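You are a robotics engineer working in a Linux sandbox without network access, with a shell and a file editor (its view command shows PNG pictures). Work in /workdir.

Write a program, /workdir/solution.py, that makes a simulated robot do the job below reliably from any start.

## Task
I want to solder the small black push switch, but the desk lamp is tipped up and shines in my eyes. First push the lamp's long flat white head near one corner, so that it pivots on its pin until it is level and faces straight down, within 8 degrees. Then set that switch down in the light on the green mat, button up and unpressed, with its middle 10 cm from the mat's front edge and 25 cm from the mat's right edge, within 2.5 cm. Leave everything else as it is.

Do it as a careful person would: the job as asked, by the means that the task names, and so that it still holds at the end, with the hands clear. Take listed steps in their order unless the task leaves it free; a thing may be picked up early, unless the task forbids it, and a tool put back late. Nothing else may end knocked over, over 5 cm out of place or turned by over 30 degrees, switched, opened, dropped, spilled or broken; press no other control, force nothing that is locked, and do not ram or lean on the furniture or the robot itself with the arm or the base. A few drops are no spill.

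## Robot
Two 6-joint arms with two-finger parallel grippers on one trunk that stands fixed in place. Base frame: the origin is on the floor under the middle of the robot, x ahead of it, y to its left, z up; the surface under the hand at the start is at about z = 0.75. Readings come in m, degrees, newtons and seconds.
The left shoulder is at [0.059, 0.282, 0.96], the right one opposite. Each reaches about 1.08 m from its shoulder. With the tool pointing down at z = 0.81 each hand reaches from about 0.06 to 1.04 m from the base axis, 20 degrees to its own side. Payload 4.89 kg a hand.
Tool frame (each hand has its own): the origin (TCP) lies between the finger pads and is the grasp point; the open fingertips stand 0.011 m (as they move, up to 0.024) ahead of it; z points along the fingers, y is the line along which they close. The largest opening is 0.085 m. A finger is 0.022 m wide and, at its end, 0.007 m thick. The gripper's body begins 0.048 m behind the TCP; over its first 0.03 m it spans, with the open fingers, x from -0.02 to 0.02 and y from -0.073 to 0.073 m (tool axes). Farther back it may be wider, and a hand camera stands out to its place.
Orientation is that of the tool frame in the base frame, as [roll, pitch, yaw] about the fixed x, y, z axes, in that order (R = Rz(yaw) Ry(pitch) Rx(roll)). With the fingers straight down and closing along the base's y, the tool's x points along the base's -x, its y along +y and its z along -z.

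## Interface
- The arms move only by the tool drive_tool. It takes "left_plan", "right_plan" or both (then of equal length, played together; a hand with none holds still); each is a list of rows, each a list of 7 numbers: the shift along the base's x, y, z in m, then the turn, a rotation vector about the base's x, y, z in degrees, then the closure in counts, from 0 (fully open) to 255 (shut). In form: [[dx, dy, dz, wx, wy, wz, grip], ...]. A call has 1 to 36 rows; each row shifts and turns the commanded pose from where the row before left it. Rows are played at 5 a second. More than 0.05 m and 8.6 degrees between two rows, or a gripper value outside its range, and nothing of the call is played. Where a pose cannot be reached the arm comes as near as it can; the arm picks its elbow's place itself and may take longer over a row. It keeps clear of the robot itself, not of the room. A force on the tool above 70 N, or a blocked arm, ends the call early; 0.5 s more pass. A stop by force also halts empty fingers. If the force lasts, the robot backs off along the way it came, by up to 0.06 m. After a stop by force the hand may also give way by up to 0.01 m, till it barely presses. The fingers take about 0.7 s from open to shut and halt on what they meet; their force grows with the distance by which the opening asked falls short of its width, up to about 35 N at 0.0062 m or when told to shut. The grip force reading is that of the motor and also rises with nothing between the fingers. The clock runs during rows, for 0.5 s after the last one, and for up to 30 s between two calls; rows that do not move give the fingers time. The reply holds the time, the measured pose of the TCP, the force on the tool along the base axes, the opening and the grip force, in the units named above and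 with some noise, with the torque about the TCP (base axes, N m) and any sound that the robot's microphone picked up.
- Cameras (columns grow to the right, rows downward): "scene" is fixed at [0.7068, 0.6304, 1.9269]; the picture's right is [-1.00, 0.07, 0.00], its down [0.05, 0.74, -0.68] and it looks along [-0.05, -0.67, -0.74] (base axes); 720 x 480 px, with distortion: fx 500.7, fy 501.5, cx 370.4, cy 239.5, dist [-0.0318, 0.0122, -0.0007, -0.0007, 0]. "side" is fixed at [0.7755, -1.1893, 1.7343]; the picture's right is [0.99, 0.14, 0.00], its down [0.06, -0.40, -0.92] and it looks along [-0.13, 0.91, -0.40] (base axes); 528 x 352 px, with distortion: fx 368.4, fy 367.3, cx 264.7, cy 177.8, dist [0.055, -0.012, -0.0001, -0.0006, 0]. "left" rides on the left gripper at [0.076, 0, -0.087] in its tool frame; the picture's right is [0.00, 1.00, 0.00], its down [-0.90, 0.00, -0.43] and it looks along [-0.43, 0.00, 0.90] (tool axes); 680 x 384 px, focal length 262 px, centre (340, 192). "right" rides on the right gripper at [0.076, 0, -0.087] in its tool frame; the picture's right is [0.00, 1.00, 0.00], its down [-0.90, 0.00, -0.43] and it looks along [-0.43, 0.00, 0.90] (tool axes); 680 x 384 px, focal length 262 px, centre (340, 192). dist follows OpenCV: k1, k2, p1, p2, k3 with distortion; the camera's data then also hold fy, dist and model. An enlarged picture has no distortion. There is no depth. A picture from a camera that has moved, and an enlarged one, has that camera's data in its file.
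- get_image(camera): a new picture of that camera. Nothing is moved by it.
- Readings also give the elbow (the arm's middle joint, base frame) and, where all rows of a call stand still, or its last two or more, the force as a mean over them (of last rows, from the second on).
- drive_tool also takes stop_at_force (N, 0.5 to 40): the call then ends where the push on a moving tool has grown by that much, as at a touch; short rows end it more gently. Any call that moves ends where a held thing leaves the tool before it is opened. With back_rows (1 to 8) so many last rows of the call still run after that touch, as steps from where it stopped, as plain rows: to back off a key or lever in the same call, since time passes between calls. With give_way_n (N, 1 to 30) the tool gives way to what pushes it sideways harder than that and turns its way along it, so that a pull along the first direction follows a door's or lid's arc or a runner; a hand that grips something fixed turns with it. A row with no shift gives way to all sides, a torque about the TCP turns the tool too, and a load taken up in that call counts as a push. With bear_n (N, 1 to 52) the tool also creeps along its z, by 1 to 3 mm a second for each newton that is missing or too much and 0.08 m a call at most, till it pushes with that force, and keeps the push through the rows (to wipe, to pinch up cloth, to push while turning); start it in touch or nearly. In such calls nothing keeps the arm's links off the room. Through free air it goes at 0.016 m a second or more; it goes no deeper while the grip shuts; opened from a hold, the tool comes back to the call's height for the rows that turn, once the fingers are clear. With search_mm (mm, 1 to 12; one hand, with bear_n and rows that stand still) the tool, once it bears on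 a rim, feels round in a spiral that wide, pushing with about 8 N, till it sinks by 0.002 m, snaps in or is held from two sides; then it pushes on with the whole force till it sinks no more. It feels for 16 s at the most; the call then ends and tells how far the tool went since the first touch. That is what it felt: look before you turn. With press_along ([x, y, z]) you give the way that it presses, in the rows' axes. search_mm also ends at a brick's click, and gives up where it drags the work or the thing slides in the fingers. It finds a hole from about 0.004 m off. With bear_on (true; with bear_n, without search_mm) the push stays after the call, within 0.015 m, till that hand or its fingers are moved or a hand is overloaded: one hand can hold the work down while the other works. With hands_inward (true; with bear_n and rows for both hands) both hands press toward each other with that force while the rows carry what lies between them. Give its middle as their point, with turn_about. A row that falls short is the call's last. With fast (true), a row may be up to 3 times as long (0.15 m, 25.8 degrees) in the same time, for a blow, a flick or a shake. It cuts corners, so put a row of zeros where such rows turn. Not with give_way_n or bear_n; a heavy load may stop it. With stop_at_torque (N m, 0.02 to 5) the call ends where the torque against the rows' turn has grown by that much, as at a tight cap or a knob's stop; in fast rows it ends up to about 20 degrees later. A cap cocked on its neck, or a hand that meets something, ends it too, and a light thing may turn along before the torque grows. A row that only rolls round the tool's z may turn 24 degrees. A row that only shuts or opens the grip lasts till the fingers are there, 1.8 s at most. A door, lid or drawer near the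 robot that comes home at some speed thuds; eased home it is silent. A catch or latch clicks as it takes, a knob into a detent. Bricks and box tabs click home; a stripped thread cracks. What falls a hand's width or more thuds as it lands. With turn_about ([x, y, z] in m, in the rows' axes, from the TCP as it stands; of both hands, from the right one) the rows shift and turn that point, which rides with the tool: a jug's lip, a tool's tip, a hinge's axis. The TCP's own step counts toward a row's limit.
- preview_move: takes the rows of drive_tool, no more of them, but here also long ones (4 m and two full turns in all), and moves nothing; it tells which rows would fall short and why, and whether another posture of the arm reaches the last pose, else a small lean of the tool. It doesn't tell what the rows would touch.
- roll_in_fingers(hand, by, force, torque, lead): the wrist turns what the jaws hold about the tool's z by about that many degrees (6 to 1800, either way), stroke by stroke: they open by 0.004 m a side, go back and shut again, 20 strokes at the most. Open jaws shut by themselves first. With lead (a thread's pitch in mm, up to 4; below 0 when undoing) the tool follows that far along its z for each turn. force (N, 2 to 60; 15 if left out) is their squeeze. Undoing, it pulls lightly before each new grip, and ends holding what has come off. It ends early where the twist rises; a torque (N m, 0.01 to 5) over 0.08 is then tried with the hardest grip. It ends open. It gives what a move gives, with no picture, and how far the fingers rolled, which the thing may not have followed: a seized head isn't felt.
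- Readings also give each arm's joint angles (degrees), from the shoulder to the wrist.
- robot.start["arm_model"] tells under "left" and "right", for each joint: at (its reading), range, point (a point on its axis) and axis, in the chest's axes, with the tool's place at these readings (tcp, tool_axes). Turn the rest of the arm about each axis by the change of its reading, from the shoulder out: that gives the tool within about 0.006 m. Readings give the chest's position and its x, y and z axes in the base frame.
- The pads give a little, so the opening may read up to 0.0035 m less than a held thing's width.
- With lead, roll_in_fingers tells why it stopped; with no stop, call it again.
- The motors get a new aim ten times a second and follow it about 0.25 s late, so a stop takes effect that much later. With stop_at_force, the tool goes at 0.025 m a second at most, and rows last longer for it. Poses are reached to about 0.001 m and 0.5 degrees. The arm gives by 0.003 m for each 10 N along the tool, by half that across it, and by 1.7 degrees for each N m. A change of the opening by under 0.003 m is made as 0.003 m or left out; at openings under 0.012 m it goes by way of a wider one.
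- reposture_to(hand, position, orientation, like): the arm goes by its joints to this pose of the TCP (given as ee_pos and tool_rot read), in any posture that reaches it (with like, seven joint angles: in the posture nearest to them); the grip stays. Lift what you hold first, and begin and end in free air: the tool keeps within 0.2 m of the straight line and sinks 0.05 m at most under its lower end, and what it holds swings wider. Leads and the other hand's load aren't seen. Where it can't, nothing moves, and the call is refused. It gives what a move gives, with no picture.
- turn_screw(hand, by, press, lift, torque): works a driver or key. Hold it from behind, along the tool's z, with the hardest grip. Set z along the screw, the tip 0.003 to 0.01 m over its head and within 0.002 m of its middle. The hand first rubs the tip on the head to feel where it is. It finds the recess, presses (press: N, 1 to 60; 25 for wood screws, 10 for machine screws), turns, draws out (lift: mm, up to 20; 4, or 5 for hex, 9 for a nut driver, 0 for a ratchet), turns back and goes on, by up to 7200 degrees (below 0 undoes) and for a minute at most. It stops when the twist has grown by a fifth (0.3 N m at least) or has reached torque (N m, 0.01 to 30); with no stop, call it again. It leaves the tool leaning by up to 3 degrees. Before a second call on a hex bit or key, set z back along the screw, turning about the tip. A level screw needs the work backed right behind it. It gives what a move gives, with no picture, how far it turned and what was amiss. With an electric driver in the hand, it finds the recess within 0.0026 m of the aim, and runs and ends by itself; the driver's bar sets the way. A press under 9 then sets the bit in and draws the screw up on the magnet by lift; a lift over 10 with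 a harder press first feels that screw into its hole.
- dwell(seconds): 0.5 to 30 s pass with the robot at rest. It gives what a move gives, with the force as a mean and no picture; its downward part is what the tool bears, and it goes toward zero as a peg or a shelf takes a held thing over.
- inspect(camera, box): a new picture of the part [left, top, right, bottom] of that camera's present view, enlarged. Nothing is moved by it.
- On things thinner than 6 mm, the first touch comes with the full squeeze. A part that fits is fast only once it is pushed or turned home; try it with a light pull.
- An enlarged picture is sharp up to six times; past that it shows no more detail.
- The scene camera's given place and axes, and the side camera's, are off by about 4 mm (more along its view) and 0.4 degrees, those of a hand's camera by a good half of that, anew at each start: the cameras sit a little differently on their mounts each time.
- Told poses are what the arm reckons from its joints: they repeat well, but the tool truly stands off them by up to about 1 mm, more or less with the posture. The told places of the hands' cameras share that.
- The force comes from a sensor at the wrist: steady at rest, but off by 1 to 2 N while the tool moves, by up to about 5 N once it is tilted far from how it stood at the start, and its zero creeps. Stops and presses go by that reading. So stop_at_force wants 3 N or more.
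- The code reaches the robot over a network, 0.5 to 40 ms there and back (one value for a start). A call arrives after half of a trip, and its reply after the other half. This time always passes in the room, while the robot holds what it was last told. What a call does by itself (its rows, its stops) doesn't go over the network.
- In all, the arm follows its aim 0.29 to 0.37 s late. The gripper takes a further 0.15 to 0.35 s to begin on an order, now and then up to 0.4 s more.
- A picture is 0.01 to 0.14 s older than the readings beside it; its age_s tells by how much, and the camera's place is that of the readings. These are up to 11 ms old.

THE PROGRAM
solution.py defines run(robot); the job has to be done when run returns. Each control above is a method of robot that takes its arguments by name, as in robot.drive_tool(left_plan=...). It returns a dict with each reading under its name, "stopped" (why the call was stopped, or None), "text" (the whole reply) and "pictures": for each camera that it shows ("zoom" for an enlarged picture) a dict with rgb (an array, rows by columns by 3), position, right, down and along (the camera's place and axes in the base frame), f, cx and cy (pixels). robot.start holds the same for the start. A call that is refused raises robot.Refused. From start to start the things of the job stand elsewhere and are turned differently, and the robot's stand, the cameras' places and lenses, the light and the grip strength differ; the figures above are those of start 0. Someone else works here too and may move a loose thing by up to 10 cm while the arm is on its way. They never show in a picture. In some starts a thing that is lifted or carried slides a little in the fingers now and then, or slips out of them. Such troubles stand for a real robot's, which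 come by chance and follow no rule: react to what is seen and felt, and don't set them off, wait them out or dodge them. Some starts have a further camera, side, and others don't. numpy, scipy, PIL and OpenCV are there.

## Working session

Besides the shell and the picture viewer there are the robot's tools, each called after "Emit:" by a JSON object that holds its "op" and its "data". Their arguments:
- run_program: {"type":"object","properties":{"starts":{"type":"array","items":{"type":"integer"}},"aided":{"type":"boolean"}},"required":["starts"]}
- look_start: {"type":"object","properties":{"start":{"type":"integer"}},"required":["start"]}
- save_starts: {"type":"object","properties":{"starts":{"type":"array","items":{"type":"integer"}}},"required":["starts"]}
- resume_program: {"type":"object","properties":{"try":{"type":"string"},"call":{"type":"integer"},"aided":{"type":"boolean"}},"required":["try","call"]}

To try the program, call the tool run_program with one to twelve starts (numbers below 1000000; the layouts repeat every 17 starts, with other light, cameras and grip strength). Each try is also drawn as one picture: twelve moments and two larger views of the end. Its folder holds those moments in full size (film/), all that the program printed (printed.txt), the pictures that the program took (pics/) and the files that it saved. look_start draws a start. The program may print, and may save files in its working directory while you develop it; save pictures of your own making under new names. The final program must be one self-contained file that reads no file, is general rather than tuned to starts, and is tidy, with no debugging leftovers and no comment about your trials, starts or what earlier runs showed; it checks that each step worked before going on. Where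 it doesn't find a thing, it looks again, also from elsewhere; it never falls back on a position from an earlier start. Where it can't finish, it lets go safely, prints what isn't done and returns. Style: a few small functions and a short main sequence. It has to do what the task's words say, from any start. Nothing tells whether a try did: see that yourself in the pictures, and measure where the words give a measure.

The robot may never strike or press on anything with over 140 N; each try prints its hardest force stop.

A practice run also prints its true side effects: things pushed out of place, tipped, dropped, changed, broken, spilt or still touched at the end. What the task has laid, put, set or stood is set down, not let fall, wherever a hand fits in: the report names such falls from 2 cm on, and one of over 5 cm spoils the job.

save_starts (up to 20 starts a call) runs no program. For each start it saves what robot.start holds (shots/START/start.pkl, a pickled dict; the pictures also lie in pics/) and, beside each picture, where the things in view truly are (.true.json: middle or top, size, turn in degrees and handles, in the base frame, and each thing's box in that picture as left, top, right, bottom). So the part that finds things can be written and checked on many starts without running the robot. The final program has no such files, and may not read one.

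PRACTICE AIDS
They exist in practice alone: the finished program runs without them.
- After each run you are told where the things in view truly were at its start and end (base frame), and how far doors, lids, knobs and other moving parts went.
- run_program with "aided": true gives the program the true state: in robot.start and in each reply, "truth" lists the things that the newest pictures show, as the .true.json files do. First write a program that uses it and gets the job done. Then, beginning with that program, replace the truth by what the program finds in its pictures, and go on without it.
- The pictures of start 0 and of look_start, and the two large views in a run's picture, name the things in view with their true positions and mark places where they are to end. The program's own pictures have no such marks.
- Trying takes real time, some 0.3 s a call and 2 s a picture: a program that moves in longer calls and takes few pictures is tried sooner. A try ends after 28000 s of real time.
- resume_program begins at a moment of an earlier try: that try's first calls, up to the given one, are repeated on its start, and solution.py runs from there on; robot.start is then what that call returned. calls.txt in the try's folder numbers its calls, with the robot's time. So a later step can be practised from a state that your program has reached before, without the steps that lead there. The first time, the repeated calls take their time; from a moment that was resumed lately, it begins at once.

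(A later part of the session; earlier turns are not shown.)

Emit:
{"op": "run_program", "data": {"starts": [510,511,512,513,514,515,516,517,518,519,520,521]}}

```text
start 510: the program ran to its end; ended at 71 s after 51 calls; force stops 0; side effects: none; picture: runs/037_start510/film.png
truly, at the start (base frame, m): lamp head middle [0.811, 0.105, 1.337], turned to -38.0 degrees (shut -40.0, open 40.0); push switch middle [0.78, -0.064, 0.756], turned -97.0 degrees; craft mat top [0.691, 0.0, 0.753], turned -90.0 degrees
truly, at the end (base frame, m): lamp head middle [0.81, 0.105, 1.337], turned to -2.9 degrees (shut -40.0, open 40.0); push switch middle [0.644, -0.056, 0.756], turned -96.0 degrees; craft mat top [0.691, 0.0, 0.753], turned -90.0 degrees
truly, parts that move: lamp head turns from -40 (shut) to 40 (open) degrees: -38 at the start, -38 to -2.9 on the way, -2.9 at the end; glue gun trigger slides from 0 (shut) to 10 (open) mm: -0 at the start, -0 to -0 on the way, -0 at the end; push switch button slides from 0 (shut) to 2 (open) mm: -0 at the start, -0 to -0 on the way, -0 at the end
lamp head level within 1.5 degrees
switch set down 1 mm from its spot

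start 511: the program ran to its end; ended at 86 s after 61 calls; force stops 0; side effects: none; picture: runs/037_start511/film.png
truly, at the start (base frame, m): lamp head middle [0.811, 0.055, 1.337], turned to -38.0 degrees (shut -40.0, open 40.0); push switch middle [0.782, -0.119, 0.756], turned 146.0 degrees; craft mat top [0.691, -0.05, 0.753], turned -90.0 degrees
truly, at the end (base frame, m): lamp head middle [0.81, 0.055, 1.337], turned to -0.1 degrees (shut -40.0, open 40.0); push switch middle [0.638, -0.1, 0.756], turned 144.0 degrees; craft mat top [0.691, -0.05, 0.753], turned -90.0 degrees
truly, parts that move: lamp head turns from -40 (shut) to 40 (open) degrees: -38 at the start, -38 to -0.1 on the way, -0.1 at the end; glue gun trigger slides from 0 (shut) to 10 (open) mm: -0 at the start, -0 to -0 on the way, -0 at the end; push switch button slides from 0 (shut) to 2 (open) mm: -0 at the start, -0 to -0 on the way, -0 at the end
lamp head level within 1.6 degrees
switch set down 4 mm from its spot

start 512: the program ran to its end; ended at 115 s after 78 calls; force stops 0; side effects: none; picture: runs/037_start512/film.png
truly, at the start (base frame, m): lamp head middle [0.811, 0.055, 1.337], turned to -38.0 degrees (shut -40.0, open 40.0); push switch middle [0.782, -0.118, 0.756], turned 170.0 degrees; craft mat top [0.691, -0.05, 0.753], turned -90.0 degrees
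truly, at the end (base frame, m): lamp head middle [0.81, 0.055, 1.337], turned to -1.7 degrees (shut -40.0, open 40.0); push switch middle [0.642, -0.095, 0.756], turned 168.0 degrees; craft mat top [0.691, -0.05, 0.753], turned -90.0 degrees
truly, parts that move: lamp head turns from -40 (shut) to 40 (open) degrees: -38 at the start, -38 to -1.7 on the way, -1.7 at the end; glue gun trigger slides from 0 (shut) to 10 (open) mm: -0 at the start, -0 to -0 on the way, -0 at the end; push switch button slides from 0 (shut) to 2 (open) mm: -0 at the start, -0 to -0 on the way, -0 at the end
lamp head level within 0.9 degrees
switch set down 2 mm from its spot

start 513: the program ran to its end; ended at 88 s after 60 calls; force stops 0; side effects: none; picture: runs/037_start513/film.png
truly, at the start (base frame, m): lamp head middle [0.911, 0.055, 1.337], turned to -38.0 degrees (shut -40.0, open 40.0); push switch middle [0.901, -0.113, 0.756], turned -109.0 degrees; craft mat top [0.791, -0.05, 0.753], turned -90.0 degrees
truly, at the end (base frame, m): lamp head middle [0.91, 0.055, 1.337], turned to 1.0 degrees (shut -40.0, open 40.0); push switch middle [0.741, -0.104, 0.756], turned -111.0 degrees; craft mat top [0.791, -0.05, 0.753], turned -90.0 degrees
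truly, parts that move: lamp head turns from -40 (shut) to 40 (open) degrees: -38 at the start, -38 to 1 on the way, 1 at the end; glue gun trigger slides from 0 (shut) to 10 (open) mm: -0 at the start, -0 to -0 on the way, -0 at the end; push switch button slides from 0 (shut) to 2 (open) mm: -0 at the start, -0 to -0 on the way, -0 at the end
lamp head level within 0.6 degrees
switch set down 2 mm from its spot

start 514: the program ran to its end; ended at 98 s after 80 calls; force stops 0; side effects: none; picture: runs/037_start514/film.png
truly, at the start (base frame, m): lamp head middle [0.811, 0.105, 1.337], turned to -38.0 degrees (shut -40.0, open 40.0); push switch middle [0.801, -0.063, 0.756], turned -109.0 degrees; craft mat top [0.691, 0.0, 0.753], turned -90.0 degrees
truly, at the end (base frame, m): lamp head middle [0.81, 0.105, 1.337], turned to -2.3 degrees (shut -40.0, open 40.0); push switch middle [0.639, -0.05, 0.756], turned -120.0 degrees; craft mat top [0.691, 0.0, 0.753], turned -90.0 degrees
truly, parts that move: lamp head turns from -40 (shut) to 40 (open) degrees: -38 at the start, -38 to -2.3 on the way, -2.3 at the end; glue gun trigger slides from 0 (shut) to 10 (open) mm: -0 at the start, -0 to -0 on the way, -0 at the end; push switch button slides from 0 (shut) to 2 (open) mm: -0 at the start, -0 to -0 on the way, -0 at the end
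lamp head level within 1.0 degrees
switch set down 2 mm from its spot

start 515: the program ran to its end; ended at 98 s after 69 calls; force stops 0; side effects: none; picture: runs/037_start515/film.png
truly, at the start (base frame, m): lamp head middle [0.811, 0.105, 1.337], turned to -38.0 degrees (shut -40.0, open 40.0); push switch middle [0.801, -0.063, 0.756], turned -109.0 degrees; craft mat top [0.691, 0.0, 0.753], turned -90.0 degrees
truly, at the end (base frame, m): lamp head middle [0.81, 0.105, 1.337], turned to -1.8 degrees (shut -40.0, open 40.0); push switch middle [0.645, -0.05, 0.756], turned -113.0 degrees; craft mat top [0.691, 0.0, 0.753], turned -90.0 degrees
truly, parts that move: lamp head turns from -40 (shut) to 40 (open) degrees: -38 at the start, -38 to -1.8 on the way, -1.8 at the end; glue gun trigger slides from 0 (shut) to 10 (open) mm: -0 at the start, -0 to -0 on the way, -0 at the end; push switch button slides from 0 (shut) to 2 (open) mm: -0 at the start, -0 to -0 on the way, -0 at the end
lamp head level within 0.9 degrees
switch set down 3 mm from its spot

start 516: the program ran to its end; ended at 70 s after 51 calls; force stops 0; side effects: none; picture: runs/037_start516/film.png
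truly, at the start (base frame, m): lamp head middle [0.811, 0.155, 1.337], turned to -38.0 degrees (shut -40.0, open 40.0); push switch middle [0.775, -0.002, 0.757], turned -98.0 degrees; craft mat top [0.691, 0.05, 0.753], turned -90.0 degrees
truly, at the end (base frame, m): lamp head middle [0.81, 0.155, 1.337], turned to -1.0 degrees (shut -40.0, open 40.0); push switch middle [0.644, -0.005, 0.756], turned -101.0 degrees; craft mat top [0.691, 0.05, 0.753], turned -90.0 degrees
truly, parts that move: lamp head turns from -40 (shut) to 40 (open) degrees: -38 at the start, -38 to -1 on the way, -1 at the end; glue gun trigger slides from 0 (shut) to 10 (open) mm: -0 at the start, -0 to -0 on the way, -0 at the end; push switch button slides from 0 (shut) to 2 (open) mm: -0 at the start, -0 to -0 on the way, -0 at the end
lamp head level within 0.0 degrees
switch set down 3 mm from its spot

start 517: the program ran to its end; ended at 74 s after 51 calls; force stops 0; side effects: none; picture: runs/037_start517/film.png
truly, at the start (base frame, m): lamp head middle [0.911, 0.155, 1.337], turned to -38.0 degrees (shut -40.0, open 40.0); push switch middle [0.88, -0.011, 0.757], turned 163.0 degrees; craft mat top [0.791, 0.05, 0.753], turned -90.0 degrees
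truly, at the end (base frame, m): lamp head middle [0.91, 0.155, 1.337], turned to -4.1 degrees (shut -40.0, open 40.0); push switch middle [0.74, 0.004, 0.756], turned 171.0 degrees; craft mat top [0.791, 0.05, 0.753], turned -90.0 degrees
truly, parts that move: lamp head turns from -40 (shut) to 40 (open) degrees: -38 at the start, -38 to -4.1 on the way, -4.1 at the end; glue gun trigger slides from 0 (shut) to 10 (open) mm: -0 at the start, -0 to -0 on the way, -0 at the end; push switch button slides from 0 (shut) to 2 (open) mm: -0 at the start, -0 to -0 on the way, -0 at the end
lamp head level within 2.3 degrees
switch set down 1 mm from its spot

start 518: the program ran to its end; ended at 70 s after 51 calls; force stops 0; side effects: none; picture: runs/037_start518/film.png
truly, at the start (base frame, m): lamp head middle [0.811, 0.155, 1.337], turned to -38.0 degrees (shut -40.0, open 40.0); push switch middle [0.782, -0.02, 0.756], turned 105.0 degrees; craft mat top [0.691, 0.05, 0.753], turned -90.0 degrees
truly, at the end (base frame, m): lamp head middle [0.81, 0.155, 1.337], turned to -3.5 degrees (shut -40.0, open 40.0); push switch middle [0.642, 0.0, 0.756], turned 103.0 degrees; craft mat top [0.691, 0.05, 0.753], turned -90.0 degrees
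truly, parts that move: lamp head turns from -40 (shut) to 40 (open) degrees: -38 at the start, -38 to -3.5 on the way, -3.5 at the end; glue gun trigger slides from 0 (shut) to 10 (open) mm: -0 at the start, -0 to -0 on the way, -0 at the end; push switch button slides from 0 (shut) to 2 (open) mm: -0 at the start, -0 to -0 on the way, -0 at the end
lamp head level within 2.5 degrees
switch set down 1 mm from its spot

start 519: the program ran to its end; ended at 88 s after 60 calls; force stops 0; side effects: none; picture: runs/037_start519/film.png
truly, at the start (base frame, m): lamp head middle [0.861, 0.055, 1.337], turned to -38.0 degrees (shut -40.0, open 40.0); push switch middle [0.832, -0.122, 0.756], turned 147.0 degrees; craft mat top [0.741, -0.05, 0.753], turned -90.0 degrees
truly, at the end (base frame, m): lamp head middle [0.86, 0.055, 1.337], turned to 0.3 degrees (shut -40.0, open 40.0); push switch middle [0.688, -0.102, 0.756], turned 140.0 degrees; craft mat top [0.741, -0.05, 0.753], turned -90.0 degrees
truly, parts that move: lamp head turns from -40 (shut) to 40 (open) degrees: -38 at the start, -38 to 0.3 on the way, 0.3 at the end; glue gun trigger slides from 0 (shut) to 10 (open) mm: -0 at the start, -0 to -0 on the way, -0 at the end; push switch button slides from 0 (shut) to 2 (open) mm: -0 at the start, -0 to -0 on the way, -0 at the end
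lamp head level within 1.0 degrees
switch set down 1 mm from its spot

start 520: the program ran to its end; ended at 288 s after 413 calls; force stops 0; side effects: switch tipped; picture: runs/037_start520/film.png
truly, at the start (base frame, m): lamp head middle [0.811, 0.105, 1.337], turned to -38.0 degrees (shut -40.0, open 40.0); push switch middle [0.798, -0.069, 0.756], turned 171.0 degrees; craft mat top [0.691, 0.0, 0.753], turned -90.0 degrees
truly, at the end (base frame, m): lamp head middle [0.81, 0.105, 1.337], turned to -2.7 degrees (shut -40.0, open 40.0); push switch middle [0.715, -0.08, 0.76], turned 170.0 degrees; craft mat top [0.691, 0.0, 0.753], turned -90.0 degrees
truly, parts that move: lamp head turns from -40 (shut) to 40 (open) degrees: -38 at the start, -38 to -2.7 on the way, -2.7 at the end; glue gun trigger slides from 0 (shut) to 10 (open) mm: -0 at the start, -0 to -0 on the way, -0 at the end; push switch button slides from 0 (shut) to 2 (open) mm: -0 at the start, -0 to -0 on the way, -0 at the end
lamp head level within 1.5 degrees
Not done: the switch is not placed: the switch kept slipping or moving away

start 521: the program ran to its end; ended at 71 s after 51 calls; force stops 0; side effects: none; picture: runs/037_start521/film.png
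truly, at the start (base frame, m): lamp head middle [0.861, 0.105, 1.337], turned to -38.0 degrees (shut -40.0, open 40.0); push switch middle [0.851, -0.063, 0.756], turned -109.0 degrees; craft mat top [0.741, 0.0, 0.753], turned -90.0 degrees
truly, at the end (base frame, m): lamp head middle [0.86, 0.105, 1.337], turned to -2.3 degrees (shut -40.0, open 40.0); push switch middle [0.691, -0.05, 0.756], turned -114.0 degrees; craft mat top [0.741, 0.0, 0.753], turned -90.0 degrees
truly, parts that move: lamp head turns from -40 (shut) to 40 (open) degrees: -38 at the start, -38 to -2.3 on the way, -2.3 at the end; glue gun trigger slides from 0 (shut) to 10 (open) mm: -0 at the start, -0 to -0 on the way, -0 at the end; push switch button slides from 0 (shut) to 2 (open) mm: -0 at the start, -0 to -0 on the way, -0 at the end
lamp head level within 1.2 degrees
switch set down 4 mm from its spot
```

Emit:
{"op": "run_program", "data": {"starts": [522,523,524,525,526,527,528,529,530,531,533,534]}}

```text
start 522: the program ran to its end; ended at 117 s after 92 calls; force stops 0; side effects: none; picture: runs/038_start522/film.png
truly, at the start (base frame, m): lamp head middle [0.811, 0.155, 1.337], turned to -38.0 degrees (shut -40.0, open 40.0); push switch middle [0.801, -0.013, 0.756], turned -109.0 degrees; craft mat top [0.691, 0.05, 0.753], turned -90.0 degrees
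truly, at the end (base frame, m): lamp head middle [0.81, 0.155, 1.337], turned to -1.7 degrees (shut -40.0, open 40.0); push switch middle [0.642, -0.009, 0.756], turned -112.0 degrees; craft mat top [0.691, 0.05, 0.753], turned -90.0 degrees
truly, parts that move: lamp head turns from -40 (shut) to 40 (open) degrees: -38 at the start, -38 to -1.7 on the way, -1.7 at the end; glue gun trigger slides from 0 (shut) to 10 (open) mm: -0 at the start, -0 to -0 on the way, -0 at the end; push switch button slides from 0 (shut) to 2 (open) mm: -0 at the start, -0 to -0 on the way, -0 at the end
lamp head level within 0.2 degrees
switch set down 3 mm from its spot

start 523: the program ran to its end; ended at 70 s after 51 calls; force stops 0; side effects: none; picture: runs/038_start523/film.png
truly, at the start (base frame, m): lamp head middle [0.811, 0.105, 1.337], turned to -38.0 degrees (shut -40.0, open 40.0); push switch middle [0.801, -0.063, 0.756], turned -109.0 degrees; craft mat top [0.691, 0.0, 0.753], turned -90.0 degrees
truly, at the end (base frame, m): lamp head middle [0.81, 0.105, 1.337], turned to -0.3 degrees (shut -40.0, open 40.0); push switch middle [0.643, -0.047, 0.756], turned -114.0 degrees; craft mat top [0.691, 0.0, 0.753], turned -90.0 degrees
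truly, parts that move: lamp head turns from -40 (shut) to 40 (open) degrees: -38 at the start, -38 to -0.3 on the way, -0.3 at the end; glue gun trigger slides from 0 (shut) to 10 (open) mm: -0 at the start, -0 to -0 on the way, -0 at the end; push switch button slides from 0 (shut) to 2 (open) mm: -0 at the start, -0 to -0 on the way, -0 at the end
lamp head level within 1.9 degrees
switch set down 3 mm from its spot

start 524: the program ran to its end; ended at 114 s after 85 calls; force stops 0; side effects: none; picture: runs/038_start524/film.png
truly, at the start (base frame, m): lamp head middle [0.811, 0.105, 1.337], turned to -38.0 degrees (shut -40.0, open 40.0); push switch middle [0.801, -0.063, 0.756], turned -109.0 degrees; craft mat top [0.691, 0.0, 0.753], turned -90.0 degrees
truly, at the end (base frame, m): lamp head middle [0.81, 0.105, 1.337], turned to -0.2 degrees (shut -40.0, open 40.0); push switch middle [0.637, -0.049, 0.756], turned -117.0 degrees; craft mat top [0.691, 0.0, 0.753], turned -90.0 degrees
truly, parts that move: lamp head turns from -40 (shut) to 40 (open) degrees: -38 at the start, -38 to -0.2 on the way, -0.2 at the end; glue gun trigger slides from 0 (shut) to 10 (open) mm: -0 at the start, -0 to -0 on the way, -0 at the end; push switch button slides from 0 (shut) to 2 (open) mm: -0 at the start, -0 to -0 on the way, -0 at the end
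lamp head level within 1.5 degrees
switch set down 2 mm from its spot

start 525: the program ran to its end; ended at 131 s after 109 calls; force stops 0; side effects: none; picture: runs/038_start525/film.png
truly, at the start (base frame, m): lamp head middle [0.811, 0.105, 1.337], turned to -38.0 degrees (shut -40.0, open 40.0); push switch middle [0.801, -0.063, 0.756], turned -109.0 degrees; craft mat top [0.691, 0.0, 0.753], turned -90.0 degrees
truly, at the end (base frame, m): lamp head middle [0.81, 0.105, 1.337], turned to -1.4 degrees (shut -40.0, open 40.0); push switch middle [0.64, -0.047, 0.756], turned -114.0 degrees; craft mat top [0.691, 0.0, 0.753], turned -90.0 degrees
truly, parts that move: lamp head turns from -40 (shut) to 40 (open) degrees: -38 at the start, -38 to -1.4 on the way, -1.4 at the end; glue gun trigger slides from 0 (shut) to 10 (open) mm: -0 at the start, -0 to -0 on the way, -0 at the end; push switch button slides from 0 (shut) to 2 (open) mm: -0 at the start, -0 to -0 on the way, -0 at the end
lamp head level within 0.9 degrees
switch set down 1 mm from its spot

start 526: the program ran to its end; ended at 88 s after 67 calls; force stops 0; side effects: none; picture: runs/038_start526/film.png
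truly, at the start (base frame, m): lamp head middle [0.811, 0.105, 1.337], turned to -38.0 degrees (shut -40.0, open 40.0); push switch middle [0.801, -0.063, 0.756], turned -109.0 degrees; craft mat top [0.691, 0.0, 0.753], turned -90.0 degrees
truly, at the end (base frame, m): lamp head middle [0.81, 0.105, 1.337], turned to -2.4 degrees (shut -40.0, open 40.0); push switch middle [0.64, -0.051, 0.756], turned -112.0 degrees; craft mat top [0.691, 0.0, 0.753], turned -90.0 degrees
truly, parts that move: lamp head turns from -40 (shut) to 40 (open) degrees: -38 at the start, -38 to -2.4 on the way, -2.4 at the end; glue gun trigger slides from 0 (shut) to 10 (open) mm: -0 at the start, -0 to -0 on the way, -0 at the end; push switch button slides from 0 (shut) to 2 (open) mm: -0 at the start, -0 to -0 on the way, -0 at the end
lamp head level within 1.3 degrees
switch set down 1 mm from its spot

start 527: the program ran to its end; ended at 89 s after 68 calls; force stops 0; side effects: none; picture: runs/038_start527/film.png
truly, at the start (base frame, m): lamp head middle [0.811, 0.105, 1.337], turned to -38.0 degrees (shut -40.0, open 40.0); push switch middle [0.78, -0.064, 0.756], turned -97.0 degrees; craft mat top [0.691, 0.0, 0.753], turned -90.0 degrees
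truly, at the end (base frame, m): lamp head middle [0.81, 0.105, 1.337], turned to -3.5 degrees (shut -40.0, open 40.0); push switch middle [0.64, -0.048, 0.756], turned -80.0 degrees; craft mat top [0.691, 0.0, 0.753], turned -90.0 degrees
truly, parts that move: lamp head turns from -40 (shut) to 40 (open) degrees: -38 at the start, -38 to -3.5 on the way, -3.5 at the end; glue gun trigger slides from 0 (shut) to 10 (open) mm: -0 at the start, -0 to -0 on the way, -0 at the end; push switch button slides from 0 (shut) to 2 (open) mm: -0 at the start, -0 to -0 on the way, -0 at the end
lamp head level within 2.2 degrees
switch set down 0 mm from its spot

start 528: the program ran to its end; ended at 72 s after 51 calls; force stops 0; side effects: none; picture: runs/038_start528/film.png
truly, at the start (base frame, m): lamp head middle [0.811, 0.055, 1.337], turned to -38.0 degrees (shut -40.0, open 40.0); push switch middle [0.782, -0.119, 0.756], turned 146.0 degrees; craft mat top [0.691, -0.05, 0.753], turned -90.0 degrees
truly, at the end (base frame, m): lamp head middle [0.81, 0.055, 1.337], turned to -2.6 degrees (shut -40.0, open 40.0); push switch middle [0.638, -0.099, 0.756], turned 144.0 degrees; craft mat top [0.691, -0.05, 0.753], turned -90.0 degrees
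truly, parts that move: lamp head turns from -40 (shut) to 40 (open) degrees: -38 at the start, -38 to -2.6 on the way, -2.6 at the end; glue gun trigger slides from 0 (shut) to 10 (open) mm: -0 at the start, -0 to -0 on the way, -0 at the end; push switch button slides from 0 (shut) to 2 (open) mm: -0 at the start, -0 to -0 on the way, -0 at the end
lamp head level within 1.6 degrees
switch set down 1 mm from its spot

start 529: the program ran to its end; ended at 70 s after 51 calls; force stops 0; side effects: none; picture: runs/038_start529/film.png
truly, at the start (base frame, m): lamp head middle [0.811, 0.055, 1.337], turned to -38.0 degrees (shut -40.0, open 40.0); push switch middle [0.782, -0.118, 0.756], turned 170.0 degrees; craft mat top [0.691, -0.05, 0.753], turned -90.0 degrees
truly, at the end (base frame, m): lamp head middle [0.81, 0.055, 1.337], turned to -1.1 degrees (shut -40.0, open 40.0); push switch middle [0.64, -0.1, 0.756], turned 169.0 degrees; craft mat top [0.691, -0.05, 0.753], turned -90.0 degrees
truly, parts that move: lamp head turns from -40 (shut) to 40 (open) degrees: -38 at the start, -38 to -1.1 on the way, -1.1 at the end; glue gun trigger slides from 0 (shut) to 10 (open) mm: -0 at the start, -0 to -0 on the way, -0 at the end; push switch button slides from 0 (shut) to 2 (open) mm: -0 at the start, -0 to -0 on the way, -0 at the end
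lamp head level within 0.3 degrees
switch set down 2 mm from its spot

start 530: the program ran to its end; ended at 90 s after 60 calls; force stops 0; side effects: none; picture: runs/038_start530/film.png
truly, at the start (base frame, m): lamp head middle [0.911, 0.055, 1.337], turned to -38.0 degrees (shut -40.0, open 40.0); push switch middle [0.901, -0.113, 0.756], turned -109.0 degrees; craft mat top [0.791, -0.05, 0.753], turned -90.0 degrees
truly, at the end (base frame, m): lamp head middle [0.91, 0.055, 1.337], turned to 0.2 degrees (shut -40.0, open 40.0); push switch middle [0.742, -0.097, 0.756], turned -111.0 degrees; craft mat top [0.791, -0.05, 0.753], turned -90.0 degrees
truly, parts that move: lamp head turns from -40 (shut) to 40 (open) degrees: -38 at the start, -38 to 0.2 on the way, 0.2 at the end; glue gun trigger slides from 0 (shut) to 10 (open) mm: -0 at the start, -0 to -0 on the way, -0 at the end; push switch button slides from 0 (shut) to 2 (open) mm: -0 at the start, -0 to -0 on the way, -0 at the end
lamp head level within 1.9 degrees
switch set down 1 mm from its spot

start 531: the program ran to its end; ended at 89 s after 64 calls; force stops 0; side effects: none; picture: runs/038_start531/film.png
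truly, at the start (base frame, m): lamp head middle [0.811, 0.105, 1.337], turned to -38.0 degrees (shut -40.0, open 40.0); push switch middle [0.801, -0.063, 0.756], turned -109.0 degrees; craft mat top [0.691, 0.0, 0.753], turned -90.0 degrees
truly, at the end (base frame, m): lamp head middle [0.81, 0.105, 1.337], turned to -3.9 degrees (shut -40.0, open 40.0); push switch middle [0.644, -0.051, 0.756], turned -115.0 degrees; craft mat top [0.691, 0.0, 0.753], turned -90.0 degrees
truly, parts that move: lamp head turns from -40 (shut) to 40 (open) degrees: -38 at the start, -38 to -3.9 on the way, -3.9 at the end; glue gun trigger slides from 0 (shut) to 10 (open) mm: -0 at the start, -0 to -0 on the way, -0 at the end; push switch button slides from 0 (shut) to 2 (open) mm: -0 at the start, -0 to -0 on the way, -0 at the end
lamp head level within 2.4 degrees
switch set down 4 mm from its spot

start 533: the program ran to its end; ended at 86 s after 67 calls; force stops 0; side effects: none; picture: runs/038_start533/film.png
truly, at the start (base frame, m): lamp head middle [0.811, 0.155, 1.337], turned to -38.0 degrees (shut -40.0, open 40.0); push switch middle [0.775, -0.002, 0.757], turned -98.0 degrees; craft mat top [0.691, 0.05, 0.753], turned -90.0 degrees
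truly, at the end (base frame, m): lamp head middle [0.81, 0.155, 1.337], turned to -1.3 degrees (shut -40.0, open 40.0); push switch middle [0.64, 0.004, 0.756], turned -108.0 degrees; craft mat top [0.691, 0.05, 0.753], turned -90.0 degrees
truly, parts that move: lamp head turns from -40 (shut) to 40 (open) degrees: -38 at the start, -38 to -1.3 on the way, -1.3 at the end; glue gun trigger slides from 0 (shut) to 10 (open) mm: -0 at the start, -0 to -0 on the way, -0 at the end; push switch button slides from 0 (shut) to 2 (open) mm: -0 at the start, -0 to -0 on the way, -0 at the end
lamp head level within 0.1 degrees
switch set down 1 mm from its spot

start 534: the program ran to its end; ended at 75 s after 51 calls; force stops 0; side effects: none; picture: runs/038_start534/film.png
truly, at the start (base frame, m): lamp head middle [0.911, 0.155, 1.337], turned to -38.0 degrees (shut -40.0, open 40.0); push switch middle [0.88, -0.011, 0.757], turned 163.0 degrees; craft mat top [0.791, 0.05, 0.753], turned -90.0 degrees
truly, at the end (base frame, m): lamp head middle [0.91, 0.155, 1.337], turned to -1.5 degrees (shut -40.0, open 40.0); push switch middle [0.74, 0.001, 0.756], turned 171.0 degrees; craft mat top [0.791, 0.05, 0.753], turned -90.0 degrees
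truly, parts that move: lamp head turns from -40 (shut) to 40 (open) degrees: -38 at the start, -38 to -1.5 on the way, -1.5 at the end; glue gun trigger slides from 0 (shut) to 10 (open) mm: -0 at the start, -0 to -0 on the way, -0 at the end; push switch button slides from 0 (shut) to 2 (open) mm: -0 at the start, -0 to -0 on the way, -0 at the end
lamp head level within 0.8 degrees
switch set down 1 mm from its spot
```

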